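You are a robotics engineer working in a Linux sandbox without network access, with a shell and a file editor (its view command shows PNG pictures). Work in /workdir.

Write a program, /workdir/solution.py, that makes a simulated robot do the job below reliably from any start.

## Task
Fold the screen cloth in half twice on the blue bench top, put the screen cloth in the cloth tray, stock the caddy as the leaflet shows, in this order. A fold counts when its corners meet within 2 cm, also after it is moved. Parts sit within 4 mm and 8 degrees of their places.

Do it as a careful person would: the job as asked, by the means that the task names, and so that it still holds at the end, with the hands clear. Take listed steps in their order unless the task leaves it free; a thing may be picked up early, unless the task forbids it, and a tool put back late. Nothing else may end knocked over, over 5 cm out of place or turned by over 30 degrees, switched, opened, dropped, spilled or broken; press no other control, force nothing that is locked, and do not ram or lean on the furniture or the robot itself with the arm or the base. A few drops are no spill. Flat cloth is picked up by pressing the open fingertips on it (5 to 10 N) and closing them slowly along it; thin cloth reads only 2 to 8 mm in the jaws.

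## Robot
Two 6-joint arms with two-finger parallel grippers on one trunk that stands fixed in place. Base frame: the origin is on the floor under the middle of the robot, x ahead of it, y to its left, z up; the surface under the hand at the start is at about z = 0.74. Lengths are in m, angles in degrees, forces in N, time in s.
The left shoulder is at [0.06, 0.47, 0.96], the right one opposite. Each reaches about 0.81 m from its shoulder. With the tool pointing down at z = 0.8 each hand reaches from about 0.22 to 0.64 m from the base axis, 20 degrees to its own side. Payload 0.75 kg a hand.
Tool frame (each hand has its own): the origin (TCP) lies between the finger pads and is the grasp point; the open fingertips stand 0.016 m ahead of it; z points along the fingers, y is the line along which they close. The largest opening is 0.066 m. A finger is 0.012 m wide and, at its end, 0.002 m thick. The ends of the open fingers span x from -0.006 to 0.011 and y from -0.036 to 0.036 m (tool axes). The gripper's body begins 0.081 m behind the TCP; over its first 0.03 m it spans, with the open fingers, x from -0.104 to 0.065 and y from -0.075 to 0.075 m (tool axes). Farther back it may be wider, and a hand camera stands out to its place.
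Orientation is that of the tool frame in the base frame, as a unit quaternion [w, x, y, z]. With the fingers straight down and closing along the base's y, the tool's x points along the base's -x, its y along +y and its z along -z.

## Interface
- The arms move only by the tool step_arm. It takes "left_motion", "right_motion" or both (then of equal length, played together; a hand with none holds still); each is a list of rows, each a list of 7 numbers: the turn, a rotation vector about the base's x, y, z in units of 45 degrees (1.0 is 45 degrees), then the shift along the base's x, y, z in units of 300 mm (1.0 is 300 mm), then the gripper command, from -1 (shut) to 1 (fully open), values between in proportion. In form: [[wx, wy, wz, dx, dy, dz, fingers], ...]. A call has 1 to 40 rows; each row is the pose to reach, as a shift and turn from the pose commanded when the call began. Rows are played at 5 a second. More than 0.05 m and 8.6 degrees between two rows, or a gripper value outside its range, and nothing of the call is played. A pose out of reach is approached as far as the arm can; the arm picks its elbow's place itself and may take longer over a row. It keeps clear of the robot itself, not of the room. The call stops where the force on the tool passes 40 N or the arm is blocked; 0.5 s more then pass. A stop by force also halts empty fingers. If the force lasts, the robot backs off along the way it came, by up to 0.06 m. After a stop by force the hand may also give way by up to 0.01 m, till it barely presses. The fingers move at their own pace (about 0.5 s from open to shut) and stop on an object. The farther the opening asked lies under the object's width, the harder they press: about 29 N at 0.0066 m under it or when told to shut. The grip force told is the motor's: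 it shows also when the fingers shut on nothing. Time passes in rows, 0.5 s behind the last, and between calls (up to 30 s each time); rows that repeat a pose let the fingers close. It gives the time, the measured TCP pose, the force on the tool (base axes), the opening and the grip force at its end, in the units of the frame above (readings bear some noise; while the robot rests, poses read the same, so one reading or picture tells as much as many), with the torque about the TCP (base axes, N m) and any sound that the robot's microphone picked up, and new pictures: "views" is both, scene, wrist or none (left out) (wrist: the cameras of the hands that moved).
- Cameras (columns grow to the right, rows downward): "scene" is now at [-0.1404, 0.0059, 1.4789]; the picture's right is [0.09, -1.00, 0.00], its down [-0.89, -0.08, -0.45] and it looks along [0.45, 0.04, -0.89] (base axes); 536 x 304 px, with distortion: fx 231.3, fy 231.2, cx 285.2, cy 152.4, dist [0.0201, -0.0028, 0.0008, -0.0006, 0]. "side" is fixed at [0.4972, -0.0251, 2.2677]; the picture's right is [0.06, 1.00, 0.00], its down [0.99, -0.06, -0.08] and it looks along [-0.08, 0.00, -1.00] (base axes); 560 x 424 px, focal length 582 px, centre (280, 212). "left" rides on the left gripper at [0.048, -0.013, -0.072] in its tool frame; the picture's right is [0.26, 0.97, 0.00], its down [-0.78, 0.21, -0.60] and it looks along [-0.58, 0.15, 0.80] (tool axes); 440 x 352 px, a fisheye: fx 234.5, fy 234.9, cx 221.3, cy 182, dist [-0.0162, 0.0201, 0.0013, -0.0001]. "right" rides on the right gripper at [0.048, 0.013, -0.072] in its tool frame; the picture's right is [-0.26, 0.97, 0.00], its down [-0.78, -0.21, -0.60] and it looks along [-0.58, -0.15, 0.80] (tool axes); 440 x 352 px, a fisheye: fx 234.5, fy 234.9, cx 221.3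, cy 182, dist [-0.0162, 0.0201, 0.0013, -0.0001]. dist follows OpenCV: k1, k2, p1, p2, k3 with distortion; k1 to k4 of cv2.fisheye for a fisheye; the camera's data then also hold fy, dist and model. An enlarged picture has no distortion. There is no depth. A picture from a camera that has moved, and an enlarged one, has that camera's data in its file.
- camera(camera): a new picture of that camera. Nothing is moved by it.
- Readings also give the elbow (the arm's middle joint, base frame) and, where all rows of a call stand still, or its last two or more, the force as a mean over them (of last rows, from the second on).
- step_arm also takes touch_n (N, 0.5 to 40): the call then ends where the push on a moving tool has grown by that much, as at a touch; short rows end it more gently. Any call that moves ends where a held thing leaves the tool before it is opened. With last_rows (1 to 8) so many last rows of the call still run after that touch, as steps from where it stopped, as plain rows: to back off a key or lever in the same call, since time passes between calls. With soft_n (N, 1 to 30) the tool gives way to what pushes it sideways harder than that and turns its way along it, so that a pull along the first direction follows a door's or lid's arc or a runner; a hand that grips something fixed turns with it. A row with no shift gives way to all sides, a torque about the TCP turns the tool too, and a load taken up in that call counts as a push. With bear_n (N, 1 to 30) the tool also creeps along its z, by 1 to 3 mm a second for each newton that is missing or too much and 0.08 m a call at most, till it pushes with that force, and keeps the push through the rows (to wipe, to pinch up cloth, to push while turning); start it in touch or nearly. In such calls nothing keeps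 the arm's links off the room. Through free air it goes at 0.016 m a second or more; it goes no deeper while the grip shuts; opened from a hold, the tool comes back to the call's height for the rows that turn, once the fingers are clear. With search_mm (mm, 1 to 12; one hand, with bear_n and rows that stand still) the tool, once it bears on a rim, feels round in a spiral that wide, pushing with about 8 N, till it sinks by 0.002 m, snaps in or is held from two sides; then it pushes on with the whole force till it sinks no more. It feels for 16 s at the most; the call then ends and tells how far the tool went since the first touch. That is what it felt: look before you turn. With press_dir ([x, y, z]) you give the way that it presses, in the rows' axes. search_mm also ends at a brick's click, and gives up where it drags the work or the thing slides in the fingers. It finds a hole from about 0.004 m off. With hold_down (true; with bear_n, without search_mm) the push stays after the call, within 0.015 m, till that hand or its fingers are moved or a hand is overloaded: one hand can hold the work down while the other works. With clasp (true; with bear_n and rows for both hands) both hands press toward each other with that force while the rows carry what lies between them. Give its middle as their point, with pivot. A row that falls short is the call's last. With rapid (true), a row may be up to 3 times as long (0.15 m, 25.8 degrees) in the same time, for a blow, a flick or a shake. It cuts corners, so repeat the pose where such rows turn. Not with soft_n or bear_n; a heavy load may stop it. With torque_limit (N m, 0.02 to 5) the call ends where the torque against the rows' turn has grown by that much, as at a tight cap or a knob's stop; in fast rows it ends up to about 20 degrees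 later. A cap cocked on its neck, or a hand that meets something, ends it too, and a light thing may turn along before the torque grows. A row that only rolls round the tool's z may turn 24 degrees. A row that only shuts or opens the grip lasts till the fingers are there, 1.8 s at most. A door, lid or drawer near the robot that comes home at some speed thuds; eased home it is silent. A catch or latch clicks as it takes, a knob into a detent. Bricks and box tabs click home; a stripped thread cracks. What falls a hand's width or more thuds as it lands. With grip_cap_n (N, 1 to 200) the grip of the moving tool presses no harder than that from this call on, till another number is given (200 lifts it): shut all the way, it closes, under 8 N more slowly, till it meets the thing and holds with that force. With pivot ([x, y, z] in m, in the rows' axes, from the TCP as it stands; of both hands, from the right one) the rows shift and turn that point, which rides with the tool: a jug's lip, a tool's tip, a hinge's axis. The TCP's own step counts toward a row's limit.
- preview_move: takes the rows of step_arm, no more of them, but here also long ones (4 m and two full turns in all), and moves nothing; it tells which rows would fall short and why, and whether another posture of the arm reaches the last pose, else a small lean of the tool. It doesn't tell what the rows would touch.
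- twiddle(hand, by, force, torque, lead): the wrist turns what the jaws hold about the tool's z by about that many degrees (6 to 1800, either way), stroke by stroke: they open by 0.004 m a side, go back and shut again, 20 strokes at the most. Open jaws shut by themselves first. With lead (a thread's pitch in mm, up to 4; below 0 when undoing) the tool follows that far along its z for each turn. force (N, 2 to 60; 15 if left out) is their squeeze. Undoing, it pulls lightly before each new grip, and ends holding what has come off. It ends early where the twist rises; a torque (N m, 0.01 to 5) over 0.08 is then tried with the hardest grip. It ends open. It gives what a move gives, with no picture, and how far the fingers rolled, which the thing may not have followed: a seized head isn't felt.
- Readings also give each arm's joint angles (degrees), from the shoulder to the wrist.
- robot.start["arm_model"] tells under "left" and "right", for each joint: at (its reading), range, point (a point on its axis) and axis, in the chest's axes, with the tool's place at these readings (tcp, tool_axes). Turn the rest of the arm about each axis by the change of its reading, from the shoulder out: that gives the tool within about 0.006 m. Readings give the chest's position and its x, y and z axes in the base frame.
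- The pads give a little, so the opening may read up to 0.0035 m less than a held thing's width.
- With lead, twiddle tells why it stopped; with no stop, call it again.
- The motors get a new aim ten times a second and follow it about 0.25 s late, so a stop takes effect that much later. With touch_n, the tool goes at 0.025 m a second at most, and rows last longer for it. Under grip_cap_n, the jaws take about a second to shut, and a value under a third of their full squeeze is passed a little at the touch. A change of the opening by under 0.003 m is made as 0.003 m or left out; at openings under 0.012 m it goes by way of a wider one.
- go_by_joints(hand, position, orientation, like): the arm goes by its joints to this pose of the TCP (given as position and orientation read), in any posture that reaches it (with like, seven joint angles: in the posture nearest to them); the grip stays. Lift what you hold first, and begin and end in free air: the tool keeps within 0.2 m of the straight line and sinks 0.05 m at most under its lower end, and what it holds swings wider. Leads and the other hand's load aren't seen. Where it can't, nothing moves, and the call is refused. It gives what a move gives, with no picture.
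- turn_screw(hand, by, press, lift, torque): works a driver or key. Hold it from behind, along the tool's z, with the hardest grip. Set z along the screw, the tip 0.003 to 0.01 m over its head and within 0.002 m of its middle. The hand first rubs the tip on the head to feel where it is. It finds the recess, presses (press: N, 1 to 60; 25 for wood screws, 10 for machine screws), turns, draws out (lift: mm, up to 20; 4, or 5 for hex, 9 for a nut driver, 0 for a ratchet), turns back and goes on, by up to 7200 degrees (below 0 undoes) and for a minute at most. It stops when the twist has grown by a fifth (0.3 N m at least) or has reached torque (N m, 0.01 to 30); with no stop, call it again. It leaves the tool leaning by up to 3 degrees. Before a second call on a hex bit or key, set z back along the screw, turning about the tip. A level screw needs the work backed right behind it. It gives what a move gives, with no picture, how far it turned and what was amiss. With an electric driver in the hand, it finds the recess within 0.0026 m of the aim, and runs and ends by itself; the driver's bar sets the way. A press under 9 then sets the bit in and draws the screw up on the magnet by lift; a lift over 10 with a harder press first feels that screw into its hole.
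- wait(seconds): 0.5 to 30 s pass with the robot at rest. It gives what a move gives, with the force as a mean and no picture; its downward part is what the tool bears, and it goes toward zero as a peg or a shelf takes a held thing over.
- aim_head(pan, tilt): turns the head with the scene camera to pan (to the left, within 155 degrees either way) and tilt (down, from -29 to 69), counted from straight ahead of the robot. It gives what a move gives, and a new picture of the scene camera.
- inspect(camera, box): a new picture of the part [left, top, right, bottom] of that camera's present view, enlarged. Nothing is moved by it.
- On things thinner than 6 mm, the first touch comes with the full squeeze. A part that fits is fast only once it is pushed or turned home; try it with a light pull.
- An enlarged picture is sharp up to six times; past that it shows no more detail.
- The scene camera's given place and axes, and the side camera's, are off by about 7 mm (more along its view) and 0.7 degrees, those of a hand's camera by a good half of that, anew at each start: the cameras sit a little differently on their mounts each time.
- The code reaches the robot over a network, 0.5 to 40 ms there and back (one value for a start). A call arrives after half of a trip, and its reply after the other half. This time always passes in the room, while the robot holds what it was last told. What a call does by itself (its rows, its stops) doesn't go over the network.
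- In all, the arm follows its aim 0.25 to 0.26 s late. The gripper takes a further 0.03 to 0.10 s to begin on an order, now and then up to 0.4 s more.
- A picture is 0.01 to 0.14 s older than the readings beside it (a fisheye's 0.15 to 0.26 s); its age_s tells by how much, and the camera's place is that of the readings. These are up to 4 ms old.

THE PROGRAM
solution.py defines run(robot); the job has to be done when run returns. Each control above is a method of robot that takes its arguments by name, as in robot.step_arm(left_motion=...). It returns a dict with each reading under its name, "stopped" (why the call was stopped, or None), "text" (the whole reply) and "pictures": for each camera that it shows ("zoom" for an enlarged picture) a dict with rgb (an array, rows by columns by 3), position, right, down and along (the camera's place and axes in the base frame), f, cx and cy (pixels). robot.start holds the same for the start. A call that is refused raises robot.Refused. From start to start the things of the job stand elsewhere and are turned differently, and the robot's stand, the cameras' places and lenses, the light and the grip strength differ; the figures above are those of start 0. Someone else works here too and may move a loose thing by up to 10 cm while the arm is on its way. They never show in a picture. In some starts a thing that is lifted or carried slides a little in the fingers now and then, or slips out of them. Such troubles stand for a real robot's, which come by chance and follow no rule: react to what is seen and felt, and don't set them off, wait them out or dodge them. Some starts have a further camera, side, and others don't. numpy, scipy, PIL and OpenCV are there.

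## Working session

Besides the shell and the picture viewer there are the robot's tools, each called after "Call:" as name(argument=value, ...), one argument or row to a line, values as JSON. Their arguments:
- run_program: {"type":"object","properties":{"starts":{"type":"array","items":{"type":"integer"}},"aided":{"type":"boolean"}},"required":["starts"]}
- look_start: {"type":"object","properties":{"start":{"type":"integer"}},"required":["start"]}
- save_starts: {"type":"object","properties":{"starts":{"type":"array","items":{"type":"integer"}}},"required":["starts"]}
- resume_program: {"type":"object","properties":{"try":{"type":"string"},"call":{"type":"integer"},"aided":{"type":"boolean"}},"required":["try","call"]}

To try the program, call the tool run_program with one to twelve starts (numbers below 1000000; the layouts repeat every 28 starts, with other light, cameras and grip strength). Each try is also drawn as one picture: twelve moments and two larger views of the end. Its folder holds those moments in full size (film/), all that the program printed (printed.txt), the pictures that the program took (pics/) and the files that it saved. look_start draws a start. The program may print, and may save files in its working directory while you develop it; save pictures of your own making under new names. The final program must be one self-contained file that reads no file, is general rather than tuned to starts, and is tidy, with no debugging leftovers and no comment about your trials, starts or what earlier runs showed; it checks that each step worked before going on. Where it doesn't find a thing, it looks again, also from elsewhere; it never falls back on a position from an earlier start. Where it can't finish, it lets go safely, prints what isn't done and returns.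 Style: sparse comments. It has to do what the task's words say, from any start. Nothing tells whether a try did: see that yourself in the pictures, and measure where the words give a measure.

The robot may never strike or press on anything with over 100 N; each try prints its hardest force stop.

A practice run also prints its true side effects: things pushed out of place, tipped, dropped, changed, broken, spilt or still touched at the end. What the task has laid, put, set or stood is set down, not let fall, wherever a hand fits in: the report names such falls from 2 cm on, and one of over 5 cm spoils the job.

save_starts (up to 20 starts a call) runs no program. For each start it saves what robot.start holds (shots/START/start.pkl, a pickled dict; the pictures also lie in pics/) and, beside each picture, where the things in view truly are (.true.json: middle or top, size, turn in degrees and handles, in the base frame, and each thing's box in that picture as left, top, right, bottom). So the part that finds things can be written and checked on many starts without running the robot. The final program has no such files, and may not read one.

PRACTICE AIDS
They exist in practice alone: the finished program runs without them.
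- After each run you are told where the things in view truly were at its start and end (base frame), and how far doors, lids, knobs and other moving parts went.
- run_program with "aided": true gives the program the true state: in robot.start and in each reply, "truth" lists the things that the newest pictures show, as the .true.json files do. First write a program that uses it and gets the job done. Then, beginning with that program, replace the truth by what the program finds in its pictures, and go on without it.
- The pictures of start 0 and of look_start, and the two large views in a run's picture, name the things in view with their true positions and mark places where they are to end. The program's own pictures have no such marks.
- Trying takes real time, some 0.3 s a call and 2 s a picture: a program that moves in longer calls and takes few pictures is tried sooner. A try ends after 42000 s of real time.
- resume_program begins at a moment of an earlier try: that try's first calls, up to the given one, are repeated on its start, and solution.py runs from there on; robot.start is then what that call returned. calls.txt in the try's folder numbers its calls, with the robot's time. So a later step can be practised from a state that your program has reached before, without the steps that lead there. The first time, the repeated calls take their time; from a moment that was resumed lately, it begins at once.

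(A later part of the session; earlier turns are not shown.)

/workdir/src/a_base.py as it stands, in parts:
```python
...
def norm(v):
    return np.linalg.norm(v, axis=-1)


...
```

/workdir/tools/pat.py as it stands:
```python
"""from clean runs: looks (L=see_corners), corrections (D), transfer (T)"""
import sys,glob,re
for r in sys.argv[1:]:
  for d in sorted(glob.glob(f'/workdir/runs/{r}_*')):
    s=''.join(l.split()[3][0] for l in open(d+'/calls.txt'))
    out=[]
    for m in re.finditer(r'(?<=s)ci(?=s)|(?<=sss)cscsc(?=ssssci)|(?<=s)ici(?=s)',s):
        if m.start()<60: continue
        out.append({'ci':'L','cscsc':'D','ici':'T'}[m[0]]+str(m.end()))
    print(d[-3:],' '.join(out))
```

Call:
run_program(
  starts=[509,510,511,512,513,514,515,516,517,518,519,520],
)

```text
start 509: the program ran to its end; ended at 538 s after 351 calls; force stops 0; side effects: none; picture: runs/273_start509/film.png
truly, at the start (base frame, m): screen cloth middle [0.521, -0.015, 0.741], its own corners [[0.369, 0.131, 0.741], [0.374, -0.166, 0.741], [0.672, -0.156, 0.742], [0.665, 0.132, 0.741]], 100% lying open; blue bench top top [0.635, -0.025, 0.74], turned -90.0 degrees; cloth tray inside top [0.485, 0.31, 0.744], turned -90.0 degrees; cleaning caddy middle [0.605, -0.385, 0.754], turned -91.0 degrees; solvent bottle middle [0.486, -0.205, 0.793], turned -89.0 degrees; screen spray middle [0.385, -0.201, 0.794], turned -32.0 degrees; finger cot tube middle [0.404, -0.441, 0.775], turned -43.0 degrees; air blower middle [0.486, -0.332, 0.794], turned 82.0 degrees; swab tube middle [0.344, -0.476, 0.783], turned 170.0 degrees; lens brush middle [0.526, -0.542, 0.78], turned -161.0 degrees; inspection torch middle [0.494, -0.4, 0.782], turned 153.0 degrees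; sticker tub middle [0.381, -0.376, 0.769], turned -63.0 degrees; cloth tray middle [0.485, 0.31, 0.752], turned -90.0 degrees
truly, at the end (base frame, m): screen cloth middle [0.48, 0.32, 0.748], its own corners [[0.552, 0.252, 0.746], [0.548, 0.25, 0.757], [0.553, 0.255, 0.757], [0.547, 0.254, 0.745]], 25% lying open; blue bench top top [0.635, -0.025, 0.74], turned -90.0 degrees; cloth tray inside top [0.485, 0.31, 0.744], turned -90.0 degrees; cleaning caddy middle [0.605, -0.385, 0.754], turned -91.0 degrees; solvent bottle middle [0.636, -0.299, 0.798], turned -134.0 degrees; screen spray middle [0.635, -0.358, 0.799], turned -59.0 degrees; finger cot tube middle [0.636, -0.41, 0.78], turned 2.0 degrees; air blower middle [0.636, -0.471, 0.799], turned 14.0 degrees; swab tube middle [0.571, -0.298, 0.788], turned -171.0 degrees; lens brush middle [0.572, -0.356, 0.785], turned -75.0 degrees; inspection torch middle [0.569, -0.41, 0.787], turned 151.0 degrees; sticker tub middle [0.571, -0.471, 0.774], turned -78.0 degrees; cloth tray middle [0.485, 0.31, 0.752], turned -90.0 degrees

start 510: the program ran to its end; ended at 501 s after 313 calls; force stops 0; side effects: none; picture: runs/273_start510/film.png
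truly, at the start (base frame, m): screen cloth middle [0.444, 0.119, 0.741], its own corners [[0.29, 0.263, 0.741], [0.299, -0.034, 0.741], [0.597, -0.02, 0.742], [0.587, 0.268, 0.741]], 100% lying open; blue bench top top [0.585, 0.075, 0.74], turned -90.0 degrees; cloth tray inside top [0.435, 0.41, 0.744], turned -90.0 degrees; cleaning caddy middle [0.524, -0.254, 0.754], turned -99.0 degrees; solvent bottle middle [0.371, -0.22, 0.793], turned -8.0 degrees; screen spray middle [0.424, -0.088, 0.794], turned -69.0 degrees; finger cot tube middle [0.331, -0.1, 0.775], turned 79.0 degrees; air blower middle [0.31, -0.399, 0.794], turned 13.0 degrees; swab tube middle [0.398, -0.156, 0.783], turned -130.0 degrees; lens brush middle [0.26, -0.294, 0.78], turned 160.0 degrees; inspection torch middle [0.283, -0.069, 0.782], turned -93.0 degrees; sticker tub middle [0.288, -0.167, 0.769], turned 164.0 degrees; cloth tray middle [0.435, 0.41, 0.752], turned -90.0 degrees
truly, at the end (base frame, m): screen cloth middle [0.431, 0.43, 0.748], its own corners [[0.498, 0.355, 0.747], [0.494, 0.353, 0.756], [0.495, 0.362, 0.76], [0.493, 0.357, 0.745]], 26% lying open; blue bench top top [0.585, 0.075, 0.74], turned -90.0 degrees; cloth tray inside top [0.435, 0.41, 0.744], turned -90.0 degrees; cleaning caddy middle [0.524, -0.254, 0.754], turned -99.0 degrees; solvent bottle middle [0.567, -0.173, 0.798], turned 13.0 degrees; screen spray middle [0.557, -0.231, 0.799], turned -90.0 degrees; finger cot tube middle [0.55, -0.284, 0.78], turned 147.0 degrees; air blower middle [0.542, -0.343, 0.799], turned 12.0 degrees; swab tube middle [0.503, -0.162, 0.788], turned -138.0 degrees; lens brush middle [0.494, -0.22, 0.785], turned -180.0 degrees; inspection torch middle [0.486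, -0.274, 0.787], turned -128.0 degrees; sticker tub middle [0.476, -0.334, 0.774], turned 140.0 degrees; cloth tray middle [0.435, 0.41, 0.752], turned -90.0 degrees; red lead middle [0.392, -0.865, 0.742]; red power plug middle [0.54, -0.83, 0.745], turned -90.0 degrees

start 511: the program ran to its end; ended at 475 s after 308 calls; force stops 0; side effects: none; picture: runs/273_start511/film.png
truly, at the start (base frame, m): screen cloth middle [0.418, 0.014, 0.741], its own corners [[0.25, 0.142, 0.741], [0.289, -0.153, 0.741], [0.584, -0.109, 0.742], [0.545, 0.177, 0.741]], 100% lying open; blue bench top top [0.535, -0.025, 0.74], turned -90.0 degrees; cloth tray inside top [0.385, 0.31, 0.744], turned -90.0 degrees; cleaning caddy middle [0.491, -0.402, 0.754], turned -100.0 degrees; solvent bottle middle [0.251, -0.336, 0.793], turned -157.0 degrees; screen spray middle [0.341, -0.402, 0.794], turned 72.0 degrees; finger cot tube middle [0.331, -0.223, 0.775], turned -139.0 degrees; air blower middle [0.351, -0.326, 0.794], turned -103.0 degrees; swab tube middle [0.206, -0.4, 0.783], turned 161.0 degrees; lens brush middle [0.498, -0.223, 0.78], turned -71.0 degrees; inspection torch middle [0.243, -0.488, 0.782], turned -122.0 degrees; sticker tub middle [0.27, -0.187, 0.769], turned 3.0 degrees; cloth tray middle [0.385, 0.31, 0.752], turned -90.0 degrees
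truly, at the end (base frame, m): screen cloth middle [0.391, 0.33, 0.748], its own corners [[0.47, 0.28, 0.747], [0.466, 0.255, 0.745], [0.469, 0.263, 0.755], [0.464, 0.282, 0.745]], 27% lying open; blue bench top top [0.535, -0.025, 0.74], turned -90.0 degrees; cloth tray inside top [0.385, 0.31, 0.744], turned -90.0 degrees; cleaning caddy middle [0.491, -0.402, 0.754], turned -100.0 degrees; solvent bottle middle [0.536, -0.319, 0.798], turned -144.0 degrees; screen spray middle [0.527, -0.378, 0.799], turned 67.0 degrees; finger cot tube middle [0.517, -0.431, 0.78], turned -137.0 degrees; air blower middle [0.507, -0.492, 0.799], turned -135.0 degrees; swab tube middle [0.473, -0.309, 0.788], turned -173.0 degrees; lens brush middle [0.462, -0.367, 0.785], turned -37.0 degrees; inspection torch middle [0.454, -0.42, 0.787], turned -114.0 degrees; sticker tub middle [0.444, -0.482, 0.774], turned -52.0 degrees; cloth tray middle [0.385, 0.31, 0.752], turned -90.0 degrees

start 512: the program ran to its end; ended at 500 s after 320 calls; force stops 0; side effects: none; picture: runs/273_start512/film.png
truly, at the start (base frame, m): screen cloth middle [0.482, 0.098, 0.741], its own corners [[0.336, 0.251, 0.741], [0.329, -0.047, 0.741], [0.627, -0.049, 0.742], [0.632, 0.239, 0.741]], 99% lying open; blue bench top top [0.585, 0.075, 0.74], turned -90.0 degrees; cloth tray inside top [0.435, 0.41, 0.744], turned -90.0 degrees; cleaning caddy middle [0.576, -0.251, 0.754], turned -91.0 degrees; solvent bottle middle [0.423, -0.086, 0.793], turned 175.0 degrees; screen spray middle [0.421, -0.44, 0.794], turned -120.0 degrees; finger cot tube middle [0.366, -0.113, 0.775], turned -18.0 degrees; air blower middle [0.34, -0.398, 0.794], turned -88.0 degrees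; swab tube middle [0.439, -0.245, 0.783], turned -105.0 degrees; lens brush middle [0.369, -0.183, 0.78], turned 39.0 degrees; inspection torch middle [0.273, -0.37, 0.782], turned 85.0 degrees; sticker tub middle [0.3, -0.183, 0.769], turned -180.0 degrees
truly, at the end (base frame, m): screen cloth middle [0.429, 0.426, 0.748], its own corners [[0.499, 0.353, 0.747], [0.491, 0.35, 0.757], [0.488, 0.354, 0.76], [0.494, 0.356, 0.745]], 26% lying open; blue bench top top [0.585, 0.075, 0.74], turned -90.0 degrees; cloth tray inside top [0.435, 0.41, 0.744], turned -90.0 degrees; cleaning caddy middle [0.576, -0.251, 0.754], turned -91.0 degrees; solvent bottle middle [0.608, -0.164, 0.798], turned 147.0 degrees; screen spray middle [0.606, -0.224, 0.799], turned -100.0 degrees; finger cot tube middle [0.606, -0.276, 0.78], turned -12.0 degrees; air blower middle [0.606, -0.337, 0.799], turned -89.0 degrees; swab tube middle [0.543, -0.163, 0.788], turned -104.0 degrees; lens brush middle [0.541, -0.223, 0.785], turned 63.0 degrees; inspection torch middle [0.543, -0.275, 0.787], turned 81.0 degrees; sticker tub middle [0.54, -0.337, 0.774], turned 144.0 degrees; cloth tray middle [0.435, 0.41, 0.752], turned -90.0 degrees; red lead middle [0.392, -0.865, 0.742]; red power plug middle [0.54, -0.83, 0.745], turned -90.0 degrees

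start 513: the program ran to its end; ended at 518 s after 326 calls; force stops 0; side effects: none; picture: runs/273_start513/film.png
truly, at the start (base frame, m): screen cloth middle [0.484, 0.059, 0.741], its own corners [[0.342, 0.216, 0.741], [0.327, -0.082, 0.741], [0.625, -0.092, 0.742], [0.638, 0.196, 0.741]], 100% lying open; blue bench top top [0.585, 0.025, 0.74], turned -90.0 degrees; cloth tray inside top [0.435, 0.36, 0.744], turned -90.0 degrees; cleaning caddy middle [0.507, -0.409, 0.754], turned -89.0 degrees; solvent bottle middle [0.352, -0.357, 0.793], turned -1.0 degrees; screen spray middle [0.339, -0.222, 0.794], turned 50.0 degrees; finger cot tube middle [0.291, -0.343, 0.775], turned -10.0 degrees; air blower middle [0.602, -0.226, 0.794], turned 103.0 degrees; swab tube middle [0.274, -0.485, 0.783], turned -42.0 degrees; lens brush middle [0.284, -0.113, 0.78], turned 97.0 degrees; inspection torch middle [0.351, -0.512, 0.782], turned 6.0 degrees; sticker tub middle [0.36, -0.143, 0.769], turned -89.0 degrees; leaflet middle [0.771, -0.227, 0.873], turned -97.0 degrees; cloth tray middle [0.435, 0.36, 0.752], turned -90.0 degrees
truly, at the end (base frame, m): screen cloth middle [0.432, 0.361, 0.749], its own corners [[0.508, 0.312, 0.745], [0.519, 0.294, 0.749], [0.516, 0.308, 0.752], [0.488, 0.297, 0.745]], 28% lying open; blue bench top top [0.585, 0.025, 0.74], turned -90.0 degrees; cloth tray inside top [0.435, 0.36, 0.744], turned -90.0 degrees; cleaning caddy middle [0.507, -0.409, 0.754], turned -89.0 degrees; solvent bottle middle [0.535, -0.32, 0.798], turned 34.0 degrees; screen spray middle [0.537, -0.379, 0.799], turned 18.0 degrees; finger cot tube middle [0.538, -0.432, 0.78], turned 15.0 degrees; air blower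 middle [0.54, -0.493, 0.799], turned 74.0 degrees; swab tube middle [0.471, -0.322, 0.788], turned -18.0 degrees; lens brush middle [0.473, -0.382, 0.785], turned 111.0 degrees; inspection torch middle [0.474, -0.435, 0.787], turned 20.0 degrees; sticker tub middle [0.475, -0.496, 0.774], turned -141.0 degrees; cloth tray middle [0.435, 0.36, 0.752], turned -90.0 degrees; red lead middle [0.392, -0.915, 0.742]

start 514: the program ran to its end; ended at 487 s after 295 calls; force stops 0; side effects: none; picture: runs/273_start514/film.png
truly, at the start (base frame, m): screen cloth middle [0.427, 0.119, 0.741], its own corners [[0.254, 0.241, 0.741], [0.304, -0.053, 0.741], [0.598, 0.002, 0.742], [0.548, 0.286, 0.741]], 100% lying open; blue bench top top [0.585, 0.075, 0.74], turned -90.0 degrees; cloth tray inside top [0.435, 0.41, 0.744], turned -90.0 degrees; cleaning caddy middle [0.546, -0.3, 0.754], turned 111.0 degrees; solvent bottle middle [0.306, -0.212, 0.793], turned 126.0 degrees; screen spray middle [0.442, -0.128, 0.794], turned 157.0 degrees; finger cot tube middle [0.386, -0.201, 0.775], turned 99.0 degrees; air blower middle [0.305, -0.398, 0.794], turned 1.0 degrees; swab tube middle [0.361, -0.3, 0.783], turned -80.0 degrees; lens brush middle [0.324, -0.114, 0.78], turned -101.0 degrees; inspection torch middle [0.319, -0.469, 0.782], turned -78.0 degrees; sticker tub middle [0.269, -0.044, 0.769], turned -130.0 degrees; cloth tray middle [0.435, 0.41, 0.752], turned -90.0 degrees
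truly, at the end (base frame, m): screen cloth middle [0.435, 0.418, 0.748], its own corners [[0.508, 0.349, 0.746], [0.502, 0.345, 0.755], [0.505, 0.359, 0.759], [0.499, 0.349, 0.745]], 27% lying open; blue bench top top [0.585, 0.075, 0.74], turned -90.0 degrees; cloth tray inside top [0.435, 0.41, 0.744], turned -90.0 degrees; cleaning caddy middle [0.546, -0.3, 0.754], turned 111.0 degrees; solvent bottle middle [0.548, -0.394, 0.798], turned 49.0 degrees; screen spray middle [0.527, -0.337, 0.799], turned 131.0 degrees; finger cot tube middle [0.507, -0.287, 0.78], turned 142.0 degrees; air blower middle [0.486, -0.231, 0.799], turned -26.0 degrees; swab tube middle [0.609, -0.37, 0.788], turned -99.0 degrees; lens brush middle [0.588, -0.313, 0.785], turned 153.0 degrees; inspection torch middle [0.569, -0.265, 0.787], turned -56.0 degrees; sticker tub middle [0.546, -0.207, 0.774], turned -163.0 degrees; cloth tray middle [0.435, 0.41, 0.752], turned -90.0 degrees; red lead middle [0.392, -0.865, 0.742]; red power plug middle [0.54, -0.83, 0.745], turned -90.0 degrees

start 515: the program ran to its end; ended at 512 s after 322 calls; force stops 0; side effects: none; picture: runs/273_start515/film.png
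truly, at the start (base frame, m): screen cloth middle [0.395, 0.195, 0.741], its own corners [[0.235, 0.333, 0.741], [0.256, 0.036, 0.741], [0.554, 0.062, 0.742], [0.531, 0.35, 0.741]], 100% lying open; blue bench top top [0.535, 0.175, 0.74], turned -90.0 degrees; cloth tray inside top [0.385, 0.51, 0.744], turned -90.0 degrees; cleaning caddy middle [0.422, -0.049, 0.754], turned -177.0 degrees; solvent bottle middle [0.464, -0.297, 0.793], turned -41.0 degrees; screen spray middle [0.249, -0.109, 0.794], turned -102.0 degrees; finger cot tube middle [0.285, -0.393, 0.775], turned -169.0 degrees; air blower middle [0.25, -0.183, 0.794], turned -151.0 degrees; swab tube middle [0.261, -0.28, 0.783], turned -174.0 degrees; lens brush middle [0.224, -0.006, 0.78], turned 94.0 degrees; inspection torch middle [0.389, -0.315, 0.782], turned -103.0 degrees; sticker tub middle [0.361, -0.199, 0.769], turned 160.0 degrees; leaflet middle [0.702, -0.071, 0.873], turned -94.0 degrees
truly, at the end (base frame, m): screen cloth middle [0.383, 0.522, 0.749], its own corners [[0.462, 0.461, 0.746], [0.458, 0.459, 0.756], [0.46, 0.467, 0.757], [0.454, 0.464, 0.745]], 25% lying open; blue bench top top [0.535, 0.175, 0.74], turned -90.0 degrees; cloth tray inside top [0.385, 0.51, 0.744], turned -90.0 degrees; cleaning caddy middle [0.422, -0.049, 0.754], turned -177.0 degrees; solvent bottle middle [0.511, -0.077, 0.798], turned -43.0 degrees; screen spray middle [0.453, -0.079, 0.799], turned -120.0 degrees; finger cot tube middle [0.399, -0.08, 0.78], turned -159.0 degrees; air blower middle [0.338, -0.084, 0.799], turned -133.0 degrees; swab tube middle [0.508, -0.012, 0.788], turned 117.0 degrees; lens brush middle [0.45, -0.014, 0.785], turned -57.0 degrees; inspection torch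 middle [0.396, -0.016, 0.787], turned -73.0 degrees; sticker tub middle [0.336, -0.018, 0.774], turned 177.0 degrees; cloth tray middle [0.385, 0.51, 0.752], turned -90.0 degrees; red lead middle [0.342, -0.765, 0.742]; red power plug middle [0.49, -0.73, 0.745], turned -90.0 degrees; red usb plug middle [0.488, -0.8, 0.744], turned -90.0 degrees

start 516: the program ran to its end; ended at 465 s after 291 calls; force stops 0; side effects: none; picture: runs/273_start516/film.png
truly, at the start (base frame, m): screen cloth middle [0.349, 0.152, 0.741], its own corners [[0.192, 0.293, 0.741], [0.207, -0.004, 0.741], [0.505, 0.016, 0.742], [0.488, 0.304, 0.741]], 100% lying open; blue bench top top [0.535, 0.125, 0.74], turned -90.0 degrees; cloth tray inside top [0.385, 0.46, 0.744], turned -90.0 degrees; cleaning caddy middle [0.508, -0.132, 0.754], turned -95.0 degrees; solvent bottle middle [0.233, -0.319, 0.793], turned -108.0 degrees; screen spray middle [0.429, -0.371, 0.794], turned -19.0 degrees; finger cot tube middle [0.327, -0.307, 0.775], turned -68.0 degrees; air blower middle [0.236, -0.238, 0.794], turned 32.0 degrees; swab tube middle [0.372, -0.219, 0.783], turned -176.0 degrees; lens brush middle [0.336, -0.16, 0.78], turned -105.0 degrees; inspection torch middle [0.222, -0.15, 0.782], turned -155.0 degrees; sticker tub middle [0.344, -0.044, 0.769], turned -70.0 degrees; leaflet middle [0.711, -0.136, 0.873], turned -91.0 degrees
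truly, at the end (base frame, m): screen cloth middle [0.378, 0.476, 0.748], its own corners [[0.45, 0.405, 0.747], [0.444, 0.405, 0.757], [0.441, 0.409, 0.76], [0.447, 0.408, 0.745]], 26% lying open; blue bench top top [0.535, 0.125, 0.74], turned -90.0 degrees; cloth tray inside top [0.385, 0.46, 0.744], turned -90.0 degrees; cleaning caddy middle [0.508, -0.132, 0.754], turned -95.0 degrees; solvent bottle middle [0.546, -0.048, 0.798], turned -177.0 degrees; screen spray middle [0.541, -0.107, 0.799], turned 3.0 degrees; finger cot tube middle [0.536, -0.16, 0.78], turned -46.0 degrees; air blower middle [0.532, -0.22, 0.799], turned 48.0 degrees; swab tube middle [0.482, -0.043, 0.788], turned -170.0 degrees; lens brush middle [0.478, -0.1, 0.785], turned -130.0 degrees; inspection torch middle [0.472, -0.155, 0.787], turned -131.0 degrees; sticker tub middle [0.468, -0.216, 0.774], turned -93.0 degrees; cloth tray middle [0.385, 0.46, 0.752], turned -90.0 degrees; red lead middle [0.342, -0.815, 0.742]; red power plug middle [0.49, -0.78, 0.745], turned -90.0 degrees; red usb plug middle [0.488, -0.85, 0.744], turned -90.0 degrees

start 517: the program ran to its end; ended at 495 s after 312 calls; force stops 0; side effects: none; picture: runs/273_start517/film.png
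truly, at the start (base frame, m): screen cloth middle [0.431, 0.151, 0.741], its own corners [[0.252, 0.264, 0.741], [0.317, -0.027, 0.741], [0.608, 0.043, 0.742], [0.543, 0.324, 0.741]], 100% lying open; blue bench top top [0.535, 0.125, 0.74], turned -90.0 degrees; cloth tray inside top [0.385, 0.46, 0.744], turned -90.0 degrees; cleaning caddy middle [0.472, -0.172, 0.754], turned -92.0 degrees; solvent bottle middle [0.342, -0.077, 0.793], turned -86.0 degrees; screen spray middle [0.337, -0.431, 0.794], turned -49.0 degrees; finger cot tube middle [0.345, -0.168, 0.775], turned -21.0 degrees; air blower middle [0.256, -0.334, 0.794], turned 72.0 degrees; swab tube middle [0.23, -0.096, 0.783], turned 22.0 degrees; lens brush middle [0.288, -0.23, 0.78], turned -86.0 degrees; inspection torch middle [0.328, -0.281, 0.782], turned 94.0 degrees; sticker tub middle [0.421, -0.399, 0.769], turned 11.0 degrees; leaflet middle [0.735, -0.096, 0.873], turned -96.0 degrees
truly, at the end (base frame, m): screen cloth middle [0.387, 0.475, 0.749], its own corners [[0.458, 0.414, 0.746], [0.461, 0.405, 0.757], [0.464, 0.414, 0.751], [0.449, 0.408, 0.745]], 26% lying open; blue bench top top [0.535, 0.125, 0.74], turned -90.0 degrees; cloth tray inside top [0.385, 0.46, 0.744], turned -90.0 degrees; cleaning caddy middle [0.472, -0.172, 0.754], turned -92.0 degrees; solvent bottle middle [0.506, -0.087, 0.798], turned -70.0 degrees; screen spray middle [0.505, -0.144, 0.799], turned -21.0 degrees; finger cot tube middle [0.501, -0.2, 0.78], turned -6.0 degrees; air blower middle [0.5, -0.26, 0.799], turned 64.0 degrees; swab tube middle [0.442, -0.084, 0.788], turned 52.0 degrees; lens brush middle [0.439, -0.142, 0.785], turned -54.0 degrees; inspection torch middle [0.438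, -0.196, 0.787], turned 94.0 degrees; sticker tub middle [0.435, -0.258, 0.774], turned 30.0 degrees; cloth tray middle [0.385, 0.46, 0.752], turned -90.0 degrees; red lead middle [0.342, -0.815, 0.742]; red power plug middle [0.49, -0.78, 0.745], turned -90.0 degrees; red usb plug middle [0.488, -0.85, 0.744], turned -90.0 degrees

start 518: the program ran to its end; ended at 534 s after 348 calls; force stops 0; side effects: none; picture: runs/273_start518/film.png
truly, at the start (base frame, m): screen cloth middle [0.368, 0.153, 0.741], its own corners [[0.193, 0.272, 0.741], [0.248, -0.021, 0.741], [0.541, 0.039, 0.742], [0.486, 0.322, 0.741]], 100% lying open; blue bench top top [0.535, 0.125, 0.74], turned -90.0 degrees; cloth tray inside top [0.385, 0.46, 0.744], turned -90.0 degrees; cleaning caddy middle [0.511, -0.208, 0.754], turned -101.0 degrees; solvent bottle middle [0.384, -0.248, 0.793], turned -149.0 degrees; screen spray middle [0.277, -0.182, 0.794], turned -45.0 degrees; finger cot tube middle [0.344, -0.182, 0.775], turned 98.0 degrees; air blower middle [0.362, -0.045, 0.794], turned 105.0 degrees; swab tube middle [0.209, -0.012, 0.783], turned 150.0 degrees; lens brush middle [0.224, -0.096, 0.78], turned -2.0 degrees; inspection torch middle [0.318, -0.275, 0.782], turned 176.0 degrees; sticker tub middle [0.383, -0.396, 0.769], turned -143.0 degrees; cloth tray middle [0.385, 0.46, 0.752], turned -90.0 degrees; leaflet middle [0.724, -0.099, 0.873], turned -86.0 degrees
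truly, at the end (base frame, m): screen cloth middle [0.392, 0.48, 0.748], its own corners [[0.466, 0.413, 0.746], [0.463, 0.41, 0.756], [0.465, 0.42, 0.76], [0.457, 0.413, 0.745]], 26% lying open; blue bench top top [0.535, 0.125, 0.74], turned -90.0 degrees; cloth tray inside top [0.385, 0.46, 0.744], turned -90.0 degrees; cleaning caddy middle [0.511, -0.207, 0.754], turned -101.0 degrees; solvent bottle middle [0.557, -0.127, 0.798], turned -121.0 degrees; screen spray middle [0.546, -0.184, 0.799], turned -67.0 degrees; finger cot tube middle [0.536, -0.237, 0.78], turned 109.0 degrees; air blower middle [0.527, -0.297, 0.799], turned 71.0 degrees; swab tube middle [0.494, -0.114, 0.788], turned -72.0 degrees; lens brush middle [0.482, -0.174, 0.785], turned 77.0 degrees; inspection torch middle [0.473, -0.226, 0.787], turned 170.0 degrees; sticker tub middle [0.462, -0.285, 0.774], turned -132.0 degrees; cloth tray middle [0.385, 0.46, 0.752], turned -90.0 degrees; red lead middle [0.342, -0.815, 0.742]; red power plug middle [0.49, -0.78, 0.745], turned -90.0 degrees; red usb plug middle [0.488, -0.85, 0.744], turned -90.0 degrees

start 519: the program ran to its end; ended at 475 s after 300 calls; force stops 0; side effects: none; picture: runs/273_start519/film.png
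truly, at the start (base frame, m): screen cloth middle [0.467, 0.057, 0.741], its own corners [[0.309, 0.198, 0.741], [0.325, -0.1, 0.741], [0.623, -0.079, 0.742], [0.606, 0.209, 0.741]], 100% lying open; blue bench top top [0.585, 0.025, 0.74], turned -90.0 degrees; cloth tray inside top [0.435, 0.36, 0.744], turned -90.0 degrees; cleaning caddy middle [0.585, -0.282, 0.754], turned -89.0 degrees; solvent bottle middle [0.546, -0.467, 0.793], turned 120.0 degrees; screen spray middle [0.347, -0.14, 0.794], turned -118.0 degrees; finger cot tube middle [0.433, -0.196, 0.775], turned -109.0 degrees; air blower middle [0.339, -0.456, 0.794], turned -77.0 degrees; swab tube middle [0.383, -0.323, 0.783], turned 75.0 degrees; lens brush middle [0.282, -0.282, 0.78], turned -89.0 degrees; inspection torch middle [0.331, -0.317, 0.782], turned 164.0 degrees; sticker tub middle [0.282, -0.205, 0.769], turned 43.0 degrees; leaflet middle [0.766, -0.265, 0.873], turned -90.0 degrees
truly, at the end (base frame, m): screen cloth middle [0.442, 0.37, 0.748], its own corners [[0.516, 0.312, 0.746], [0.522, 0.305, 0.757], [0.528, 0.315, 0.756], [0.509, 0.313, 0.745]], 27% lying open; blue bench top top [0.585, 0.025, 0.74], turned -90.0 degrees; cloth tray inside top [0.435, 0.36, 0.744], turned -90.0 degrees; cleaning caddy middle [0.585, -0.282, 0.754], turned -89.0 degrees; solvent bottle middle [0.614, -0.193, 0.798], turned 117.0 degrees; screen spray middle [0.614, -0.252, 0.799], turned -145.0 degrees; finger cot tube middle [0.616, -0.306, 0.78], turned -88.0 degrees; air blower middle [0.617, -0.368, 0.799], turned -119.0 degrees; swab tube middle [0.55, -0.194, 0.788], turned 80.0 degrees; lens brush middle [0.551, -0.254, 0.785], turned -55.0 degrees; inspection torch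 middle [0.552, -0.307, 0.787], turned 153.0 degrees; sticker tub middle [0.553, -0.369, 0.774], turned 3.0 degrees; cloth tray middle [0.435, 0.36, 0.752], turned -90.0 degrees; red lead middle [0.392, -0.915, 0.742]

start 520: the program ran to its end; ended at 447 s after 274 calls; force stops 0; side effects: none; picture: runs/273_start520/film.png
truly, at the start (base frame, m): screen cloth middle [0.413, 0.089, 0.741], its own corners [[0.252, 0.225, 0.741], [0.276, -0.071, 0.741], [0.573, -0.042, 0.742], [0.548, 0.245, 0.741]], 100% lying open; blue bench top top [0.585, 0.075, 0.74], turned -90.0 degrees; cloth tray inside top [0.435, 0.41, 0.744], turned -90.0 degrees; cleaning caddy middle [0.533, -0.368, 0.754], turned 97.0 degrees; solvent bottle middle [0.293, -0.338, 0.793], turned -163.0 degrees; screen spray middle [0.26, -0.239, 0.794], turned -27.0 degrees; finger cot tube middle [0.279, -0.181, 0.775], turned -73.0 degrees; air blower middle [0.379, -0.098, 0.794], turned 19.0 degrees; swab tube middle [0.403, -0.449, 0.783], turned -125.0 degrees; lens brush middle [0.349, -0.46, 0.78], turned -29.0 degrees; inspection torch middle [0.447, -0.131, 0.782], turned 4.0 degrees; sticker tub middle [0.381, -0.336, 0.769], turned -53.0 degrees; leaflet middle [0.752, -0.184, 0.873], turned -83.0 degrees
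truly, at the end (base frame, m): screen cloth middle [0.428, 0.431, 0.748], its own corners [[0.494, 0.354, 0.747], [0.484, 0.35, 0.756], [0.484, 0.357, 0.76], [0.488, 0.357, 0.745]], 26% lying open; blue bench top top [0.585, 0.075, 0.74], turned -90.0 degrees; cloth tray inside top [0.435, 0.41, 0.744], turned -90.0 degrees; cleaning caddy middle [0.533, -0.368, 0.754], turned 97.0 degrees; solvent bottle middle [0.513, -0.459, 0.798], turned 120.0 degrees; screen spray middle [0.506, -0.401, 0.799], turned -68.0 degrees; finger cot tube middle [0.5, -0.348, 0.78], turned -59.0 degrees; air blower middle [0.493, -0.287, 0.799], turned 22.0 degrees; swab tube middle [0.577, -0.452, 0.788], turned -126.0 degrees; lens brush middle [0.57, -0.394, 0.785], turned -93.0 degrees; inspection torch middle [0.564, -0.339, 0.787], turned -22.0 degrees; sticker tub middle [0.557, -0.279, 0.774], turned -54.0 degrees; cloth tray middle [0.435, 0.41, 0.752], turned -90.0 degrees; red lead middle [0.392, -0.865, 0.742]; red power plug middle [0.54, -0.83, 0.745], turned -90.0 degrees
```

```bash
cd /workdir && cat > tools/cm.py <<'EOF'
"""corner distances: lines 'start [[..]]' on stdin"""
import sys,numpy as np
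for l in sys.stdin:
    k,c=l.split(' ',1); c=np.array(eval(c))*1000; D=c[:,None]-c
    L=(c[:3]-c[3])@np.array([[0,1,0],[-1,0,0],[0,0,1]])
    print(k,'3D %.1f 2D %.1f'%(np.linalg.norm(D,axis=2).max(),np.linalg.norm(D[...,:2],axis=2).max()),' '.join('(%d %d %d)'%tuple(np.round(r)) for r in L))
EOF
python3 tools/cm.py <<'EOF'
509 [[0.552, 0.252, 0.746], [0.548, 0.25, 0.757], [0.553, 0.255, 0.757], [0.547, 0.254, 0.745]]
510 [[0.498, 0.355, 0.747], [0.494, 0.353, 0.756], [0.495, 0.362, 0.76], [0.493, 0.357, 0.745]]
511 [[0.47, 0.28, 0.747], [0.466, 0.255, 0.745], [0.469, 0.263, 0.755], [0.464, 0.282, 0.745]]
512 [[0.499, 0.353, 0.747], [0.491, 0.35, 0.757], [0.488, 0.354, 0.76], [0.494, 0.356, 0.745]]
513 [[0.508, 0.312, 0.745], [0.519, 0.294, 0.749], [0.516, 0.308, 0.752], [0.488, 0.297, 0.745]]
514 [[0.508, 0.349, 0.746], [0.502, 0.345, 0.755], [0.505, 0.359, 0.759], [0.499, 0.349, 0.745]]
515 [[0.462, 0.461, 0.746], [0.458, 0.459, 0.756], [0.46, 0.467, 0.757], [0.454, 0.464, 0.745]]
516 [[0.45, 0.405, 0.747], [0.444, 0.405, 0.757], [0.441, 0.409, 0.76], [0.447, 0.408, 0.745]]
517 [[0.458, 0.414, 0.746], [0.461, 0.405, 0.757], [0.464, 0.414, 0.751], [0.449, 0.408, 0.745]]
518 [[0.466, 0.413, 0.746], [0.463, 0.41, 0.756], [0.465, 0.42, 0.76], [0.457, 0.413, 0.745]]
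519 [[0.516, 0.312, 0.746], [0.522, 0.305, 0.757], [0.528, 0.315, 0.756], [0.509, 0.313, 0.745]]
520 [[0.494, 0.354, 0.747], [0.484, 0.35, 0.756], [0.484, 0.357, 0.76], [0.488, 0.357, 0.745]]
EOF
python3 tools/pat.py 273; cat runs/273_*/printed.txt
```

```text
509 3D 13.5 2D 7.1 (2 5 1) (4 1 12) (-1 6 12)
510 3D 15.9 2D 9.1 (2 5 2) (4 1 11) (-5 2 15)
511 3D 27.1 2D 27.1 (2 6 2) (27 2 0) (19 5 10)
512 3D 17.1 2D 11.0 (3 5 2) (6 -3 12) (2 -6 15)
513 3D 31.4 2D 31.1 (-15 20 0) (3 31 4) (-11 28 7)
514 3D 18.2 2D 14.3 (0 9 1) (4 3 10) (-10 6 14)
515 3D 13.7 2D 8.5 (3 8 1) (5 4 11) (-3 6 12)
516 3D 16.3 2D 9.8 (3 3 2) (3 -3 12) (-1 -6 15)
517 3D 17.2 2D 16.2 (-6 9 1) (3 12 12) (-6 15 6)
518 3D 18.4 2D 10.6 (0 9 1) (3 6 11) (-7 8 15)
519 3D 22.0 2D 19.1 (1 7 1) (8 13 12) (-2 19 11)
520 3D 16.7 2D 10.8 (3 6 2) (7 -4 11) (0 -4 15)
509 L118 L126 T130 T148 L151 L159 D170 L176 L187
510 L110 L118 T122 T139 L142 L150
511 L101 L110 T114 T132 L135 L144
512 L121 L130 T134 T151 L154 L162
513 L115 L123 D133 L139 L149 T153 T170 L173 L183
514 L107 L115 T119 T137 L140 L147
515 L97 L105 T109 T126 L129 L137 D148 L154 L161
516 L90 L98 T102 T119 L122 L129
517 L95 L103 T107 T124 L127 L136 D147 L153 L161
518 L110 L119 T123 T140 L143 L151 D162 L168 L177
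519 L110 L119 T123 T140 L143 L146 L155
520 L93 L101 T105 T122 L125 L132
```

```bash
cd /workdir; cat tools/mont.py tools/zm.py; for s in 511 513 519; do echo $s; ls runs/273_start$s/pics | tr '\n' ' ' | cut -c1-900; echo; done; sed -n 55,112p runs/273_start511/calls.txt | cut -c1-150
```

```text
import sys,cv2,numpy as np
def mont(ims,cols,scale=1.0,labels=None):
    ims=[cv2.resize(i,None,fx=scale,fy=scale,interpolation=cv2.INTER_CUBIC if scale>1 else cv2.INTER_AREA) for i in ims]
    h=max(i.shape[0] for i in ims); w=max(i.shape[1] for i in ims)
    rows=(len(ims)+cols-1)//cols
    M=np.zeros((rows*h,cols*w,3),np.uint8)
    for k,i in enumerate(ims):
        r,c=divmod(k,cols); M[r*h:r*h+i.shape[0],c*w:c*w+i.shape[1]]=i
        if labels: cv2.putText(M,str(labels[k]),(c*w+3,r*h+14),0,0.5,(0,0,255),1)
    return M
if __name__=='__main__':
    out,cols,scale=sys.argv[1],int(sys.argv[2]),float(sys.argv[3]); fs=sys.argv[4:]
    cv2.imwrite(out,mont([cv2.imread(f) for f in fs],cols,scale,[ '/'.join(f.split('/')[-3::2]) for f in fs]))
import sys,cv2,glob,numpy as np
sys.path.insert(0,'/workdir/tools'); from mont import mont
ims=[];lab=[]
for spec in sys.argv[3:]:
    d,ns=spec.split(':')
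    for n in ns.split(','):
        i=cv2.imread(glob.glob(f'/workdir/runs/{d}/pics/{n}_*.png')[0]); s=400/max(i.shape[:2])
        i=cv2.resize(i,None,fx=s,fy=s,interpolation=cv2.INTER_AREA).astype(np.float32); i=np.clip(i*230/np.percentile(i[...,2],98),0,255).astype(np.uint8)
        ims.append(i); lab.append(d[-3:]+':'+n)
cv2.imwrite(sys.argv[1],mont(ims,int(sys.argv[2]),1.0,lab))
511
000_left.json 000_left.png 000_right.json 000_right.png 000_scene.json 000_scene.png 000_side.json 000_side.png 002_scene.json 002_scene.png 003_scene.json 003_scene.png 004_zoom.json 004_zoom.png 006_right.json 006_right.png 009_right.json 009_right.png 011_right.json 011_right.png 014_right.json 014_right.png 016_zoom.json 016_zoom.png 017_scene.json 017_scene.png 018_zoom.json 018_zoom.png 020_left.json 020_left.png 023_left.json 023_left.png 025_left.json 025_left.png 028_left.json 028_left.png 030_zoom.json 030_zoom.png 031_zoom.json 031_zoom.png 034_zoom.json 034_zoom.png 036_right.json 036_right.png 039_scene.json 039_scene.png 040_zoom.json 040_zoom.png 043_zoom.json 043_zoom.png 044_left.json 044_left.png 045_right.json 045_right.png 047_zoom.json 047_zoom.png 071_zoom.json 071_zoom.png 073_left.json 073_left.png 080_left.json 080_left.png 088_left.json 088_left.png 091_left.jso

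513
000_left.json 000_left.png 000_right.json 000_right.png 000_scene.json 000_scene.png 000_side.json 000_side.png 002_scene.json 002_scene.png 003_scene.json 003_scene.png 004_zoom.json 004_zoom.png 006_right.json 006_right.png 009_right.json 009_right.png 012_right.json 012_right.png 014_right.json 014_right.png 017_zoom.json 017_zoom.png 018_scene.json 018_scene.png 019_zoom.json 019_zoom.png 021_left.json 021_left.png 024_left.json 024_left.png 026_left.json 026_left.png 029_left.json 029_left.png 031_zoom.json 031_zoom.png 032_zoom.json 032_zoom.png 035_zoom.json 035_zoom.png 037_right.json 037_right.png 040_scene.json 040_scene.png 041_zoom.json 041_zoom.png 044_zoom.json 044_zoom.png 045_left.json 045_left.png 046_right.json 046_right.png 048_zoom.json 048_zoom.png 073_zoom.json 073_zoom.png 075_left.json 075_left.png 082_left.json 082_left.png 090_left.json 090_left.png 096_left.jso

519
000_left.json 000_left.png 000_right.json 000_right.png 000_scene.json 000_scene.png 000_side.json 000_side.png 002_scene.json 002_scene.png 003_scene.json 003_scene.png 004_zoom.json 004_zoom.png 006_right.json 006_right.png 009_right.json 009_right.png 011_right.json 011_right.png 014_right.json 014_right.png 016_zoom.json 016_zoom.png 017_scene.json 017_scene.png 018_zoom.json 018_zoom.png 020_left.json 020_left.png 023_left.json 023_left.png 025_left.json 025_left.png 028_left.json 028_left.png 030_zoom.json 030_zoom.png 031_zoom.json 031_zoom.png 034_zoom.json 034_zoom.png 036_right.json 036_right.png 039_scene.json 039_scene.png 040_zoom.json 040_zoom.png 043_zoom.json 043_zoom.png 044_left.json 044_left.png 045_right.json 045_right.png 047_zoom.json 047_zoom.png 068_zoom.json 068_zoom.png 070_left.json 070_left.png 077_left.json 077_left.png 091_left.json 091_left.png 098_left.jso

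55 99.7 s step_arm
56 101.6 s step_arm
57 107.5 s step_arm
58 107.5 s inspect
59 110.1 s step_arm
60 110.1 s camera
61 112.0 s step_arm
62 112.7 s step_arm
63 113.5 s step_arm
64 114.2 s step_arm
65 115.1 s step_arm
66 115.1 s camera
67 118.0 s step_arm
68 119.1 s step_arm
69 121.2 s step_arm
70 122.5 s step_arm
71 124.3 s step_arm
72 127.2 s step_arm
73 127.2 s camera
74 130.9 s step_arm
75 130.9 s camera
76 133.7 s step_arm
77 134.8 s step_arm
78 136.1 s step_arm
79 137.4 s step_arm
80 139.4 s step_arm
81 139.4 s camera
82 140.9 s step_arm
83 143.5 s step_arm
84 145.3 s step_arm
85 148.0 s step_arm
86 149.8 s step_arm
87 150.9 s step_arm
88 152.8 s step_arm
89 152.8 s camera
90 154.3 s step_arm
91 155.8 s step_arm
92 157.6 s step_arm
93 163.5 s step_arm
94 165.4 s step_arm
95 168.2 s step_arm
96 168.9 s step_arm
97 169.6 s step_arm
98 171.5 s step_arm
99 173.4 s step_arm
100 173.4 s camera
101 173.4 s inspect
102 175.1 s step_arm
103 177.5 s step_arm
104 178.3 s step_arm
105 179.0 s step_arm
106 179.7 s step_arm
107 181.6 s step_arm
108 183.3 s step_arm
109 183.3 s camera
110 183.4 s inspect
111 189.0 s step_arm
112 189.0 s inspect
```

```bash
cd /workdir && for s in 511 513 519; do echo $s; ls runs/273_start$s/pics/*.png | xargs -n1 basename | sed 's/.png//' | awk -F_ '$1>60 && $1<240' | tr '\n' ' '; echo; done
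```

```text
511
071_zoom 073_left 080_left 088_left 091_left 098_right 107_right 120_left 121_zoom 130_left 131_zoom 134_zoom 135_scene 136_zoom 139_left 146_left 155_zoom 156_scene 157_zoom 159_left 160_zoom 169_left 170_zoom 173_zoom 175_right 178_right 180_right 187_zoom 190_right 192_right 194_right 197_right 200_right 202_right 204_right 206_right 210_right 212_right 215_right 219_right 221_right 223_right 225_right 227_right 232_right 234_right 236_right 
513
073_zoom 075_left 082_left 090_left 096_left 103_left 111_left 114_left 121_right 137_left 138_zoom 146_left 147_zoom 154_left 156_left 158_left 164_left 165_zoom 175_left 176_zoom 178_zoom 179_scene 180_zoom 183_left 188_left 197_zoom 198_scene 199_zoom 201_left 202_zoom 212_left 213_zoom 216_zoom 218_right 220_right 225_zoom 227_right 229_right 231_right 235_right 237_right 239_right 
519
068_zoom 070_left 077_left 091_left 098_left 108_left 110_left 117_right 131_left 132_zoom 141_left 142_zoom 145_zoom 146_scene 147_zoom 150_left 156_left 165_zoom 166_scene 167_zoom 169_left 170_zoom 172_left 173_zoom 182_left 183_zoom 186_zoom 189_right 191_right 193_right 197_right 199_right 201_right 203_right 205_right 209_right 212_right 214_right 217_right 219_right 221_right 223_right 226_right 230_right 232_right 234_right 238_right 
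```

```bash
cd /workdir && python3 tools/zm.py v/a511.png 4 273_start511:071,073,080,088,091,098,107,120,121,131,136,170
```

```text
(no output)
```

View /workdir/v/a511.png

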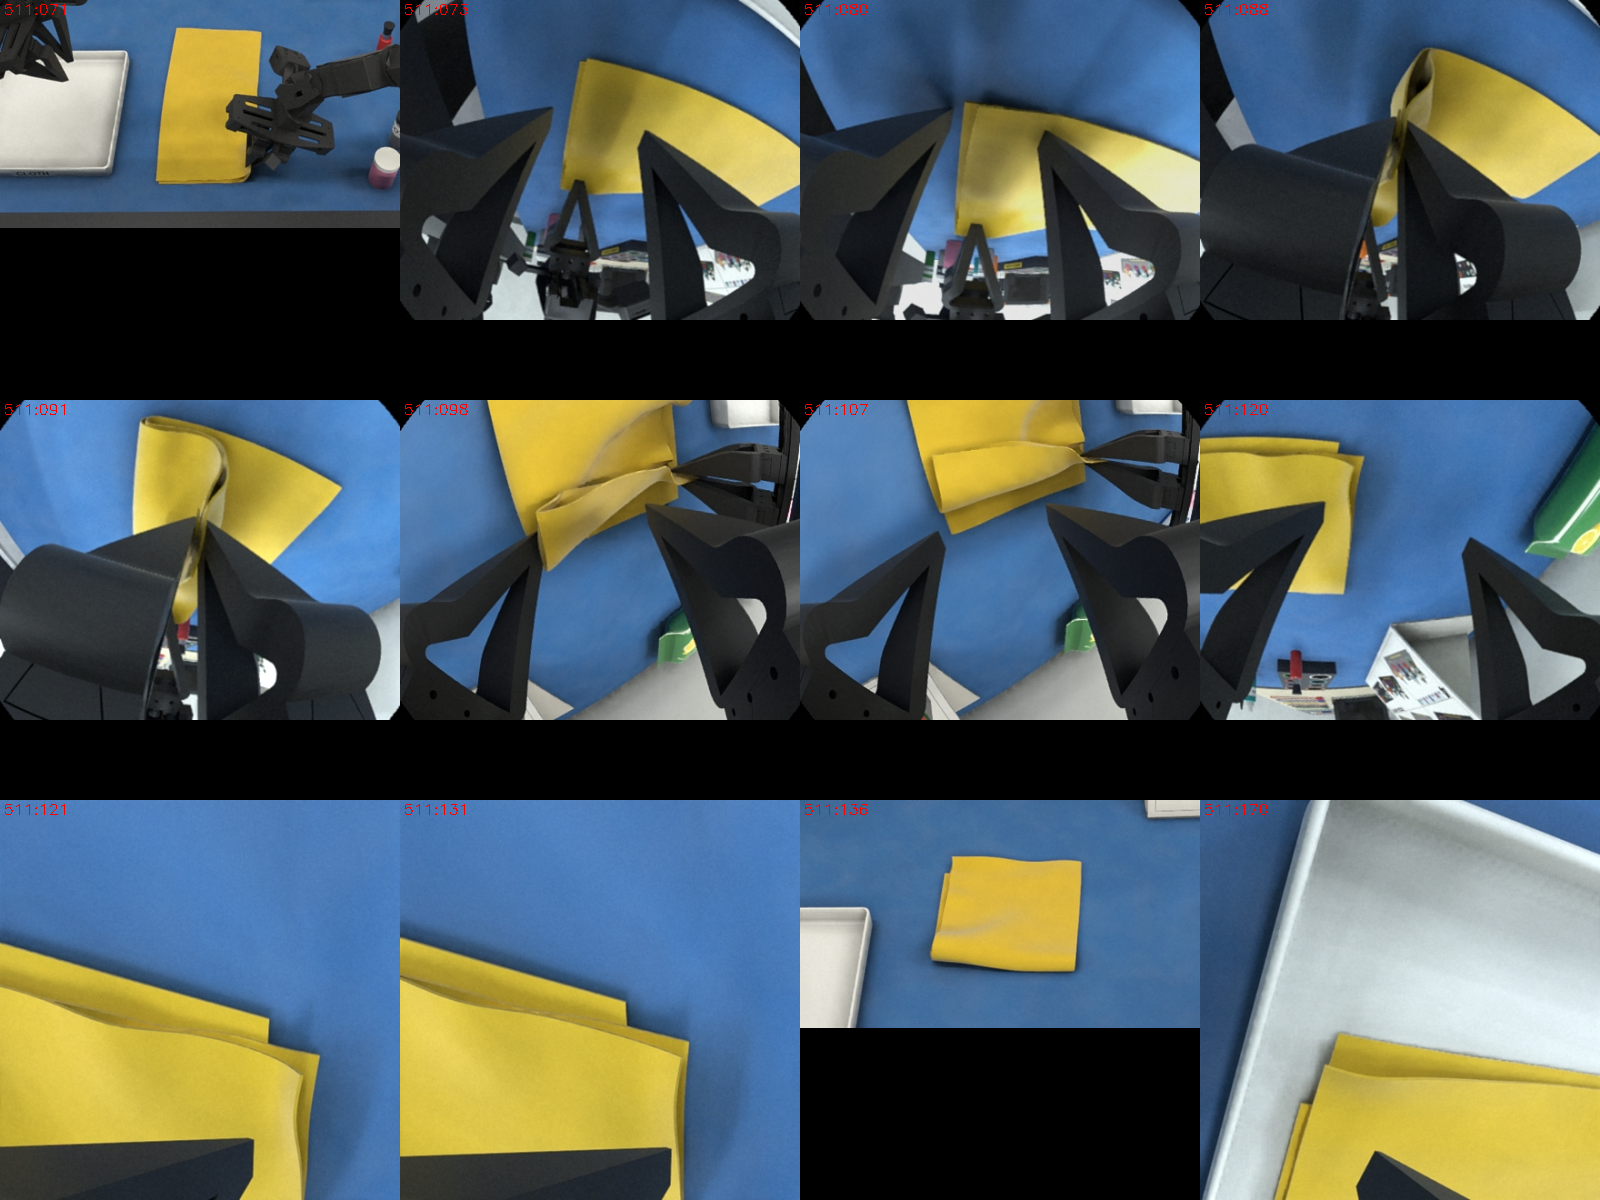

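```bash
cd /workdir && python3 tools/zm.py v/a513.png 4 273_start513:073,075,082,090,096,103,111,114,121,147,176,213; python3 tools/zm.py v/a519.png 4 273_start519:068,070,077,091,098,108,110,117,132,142,173,183
```

```text
(no output)
```

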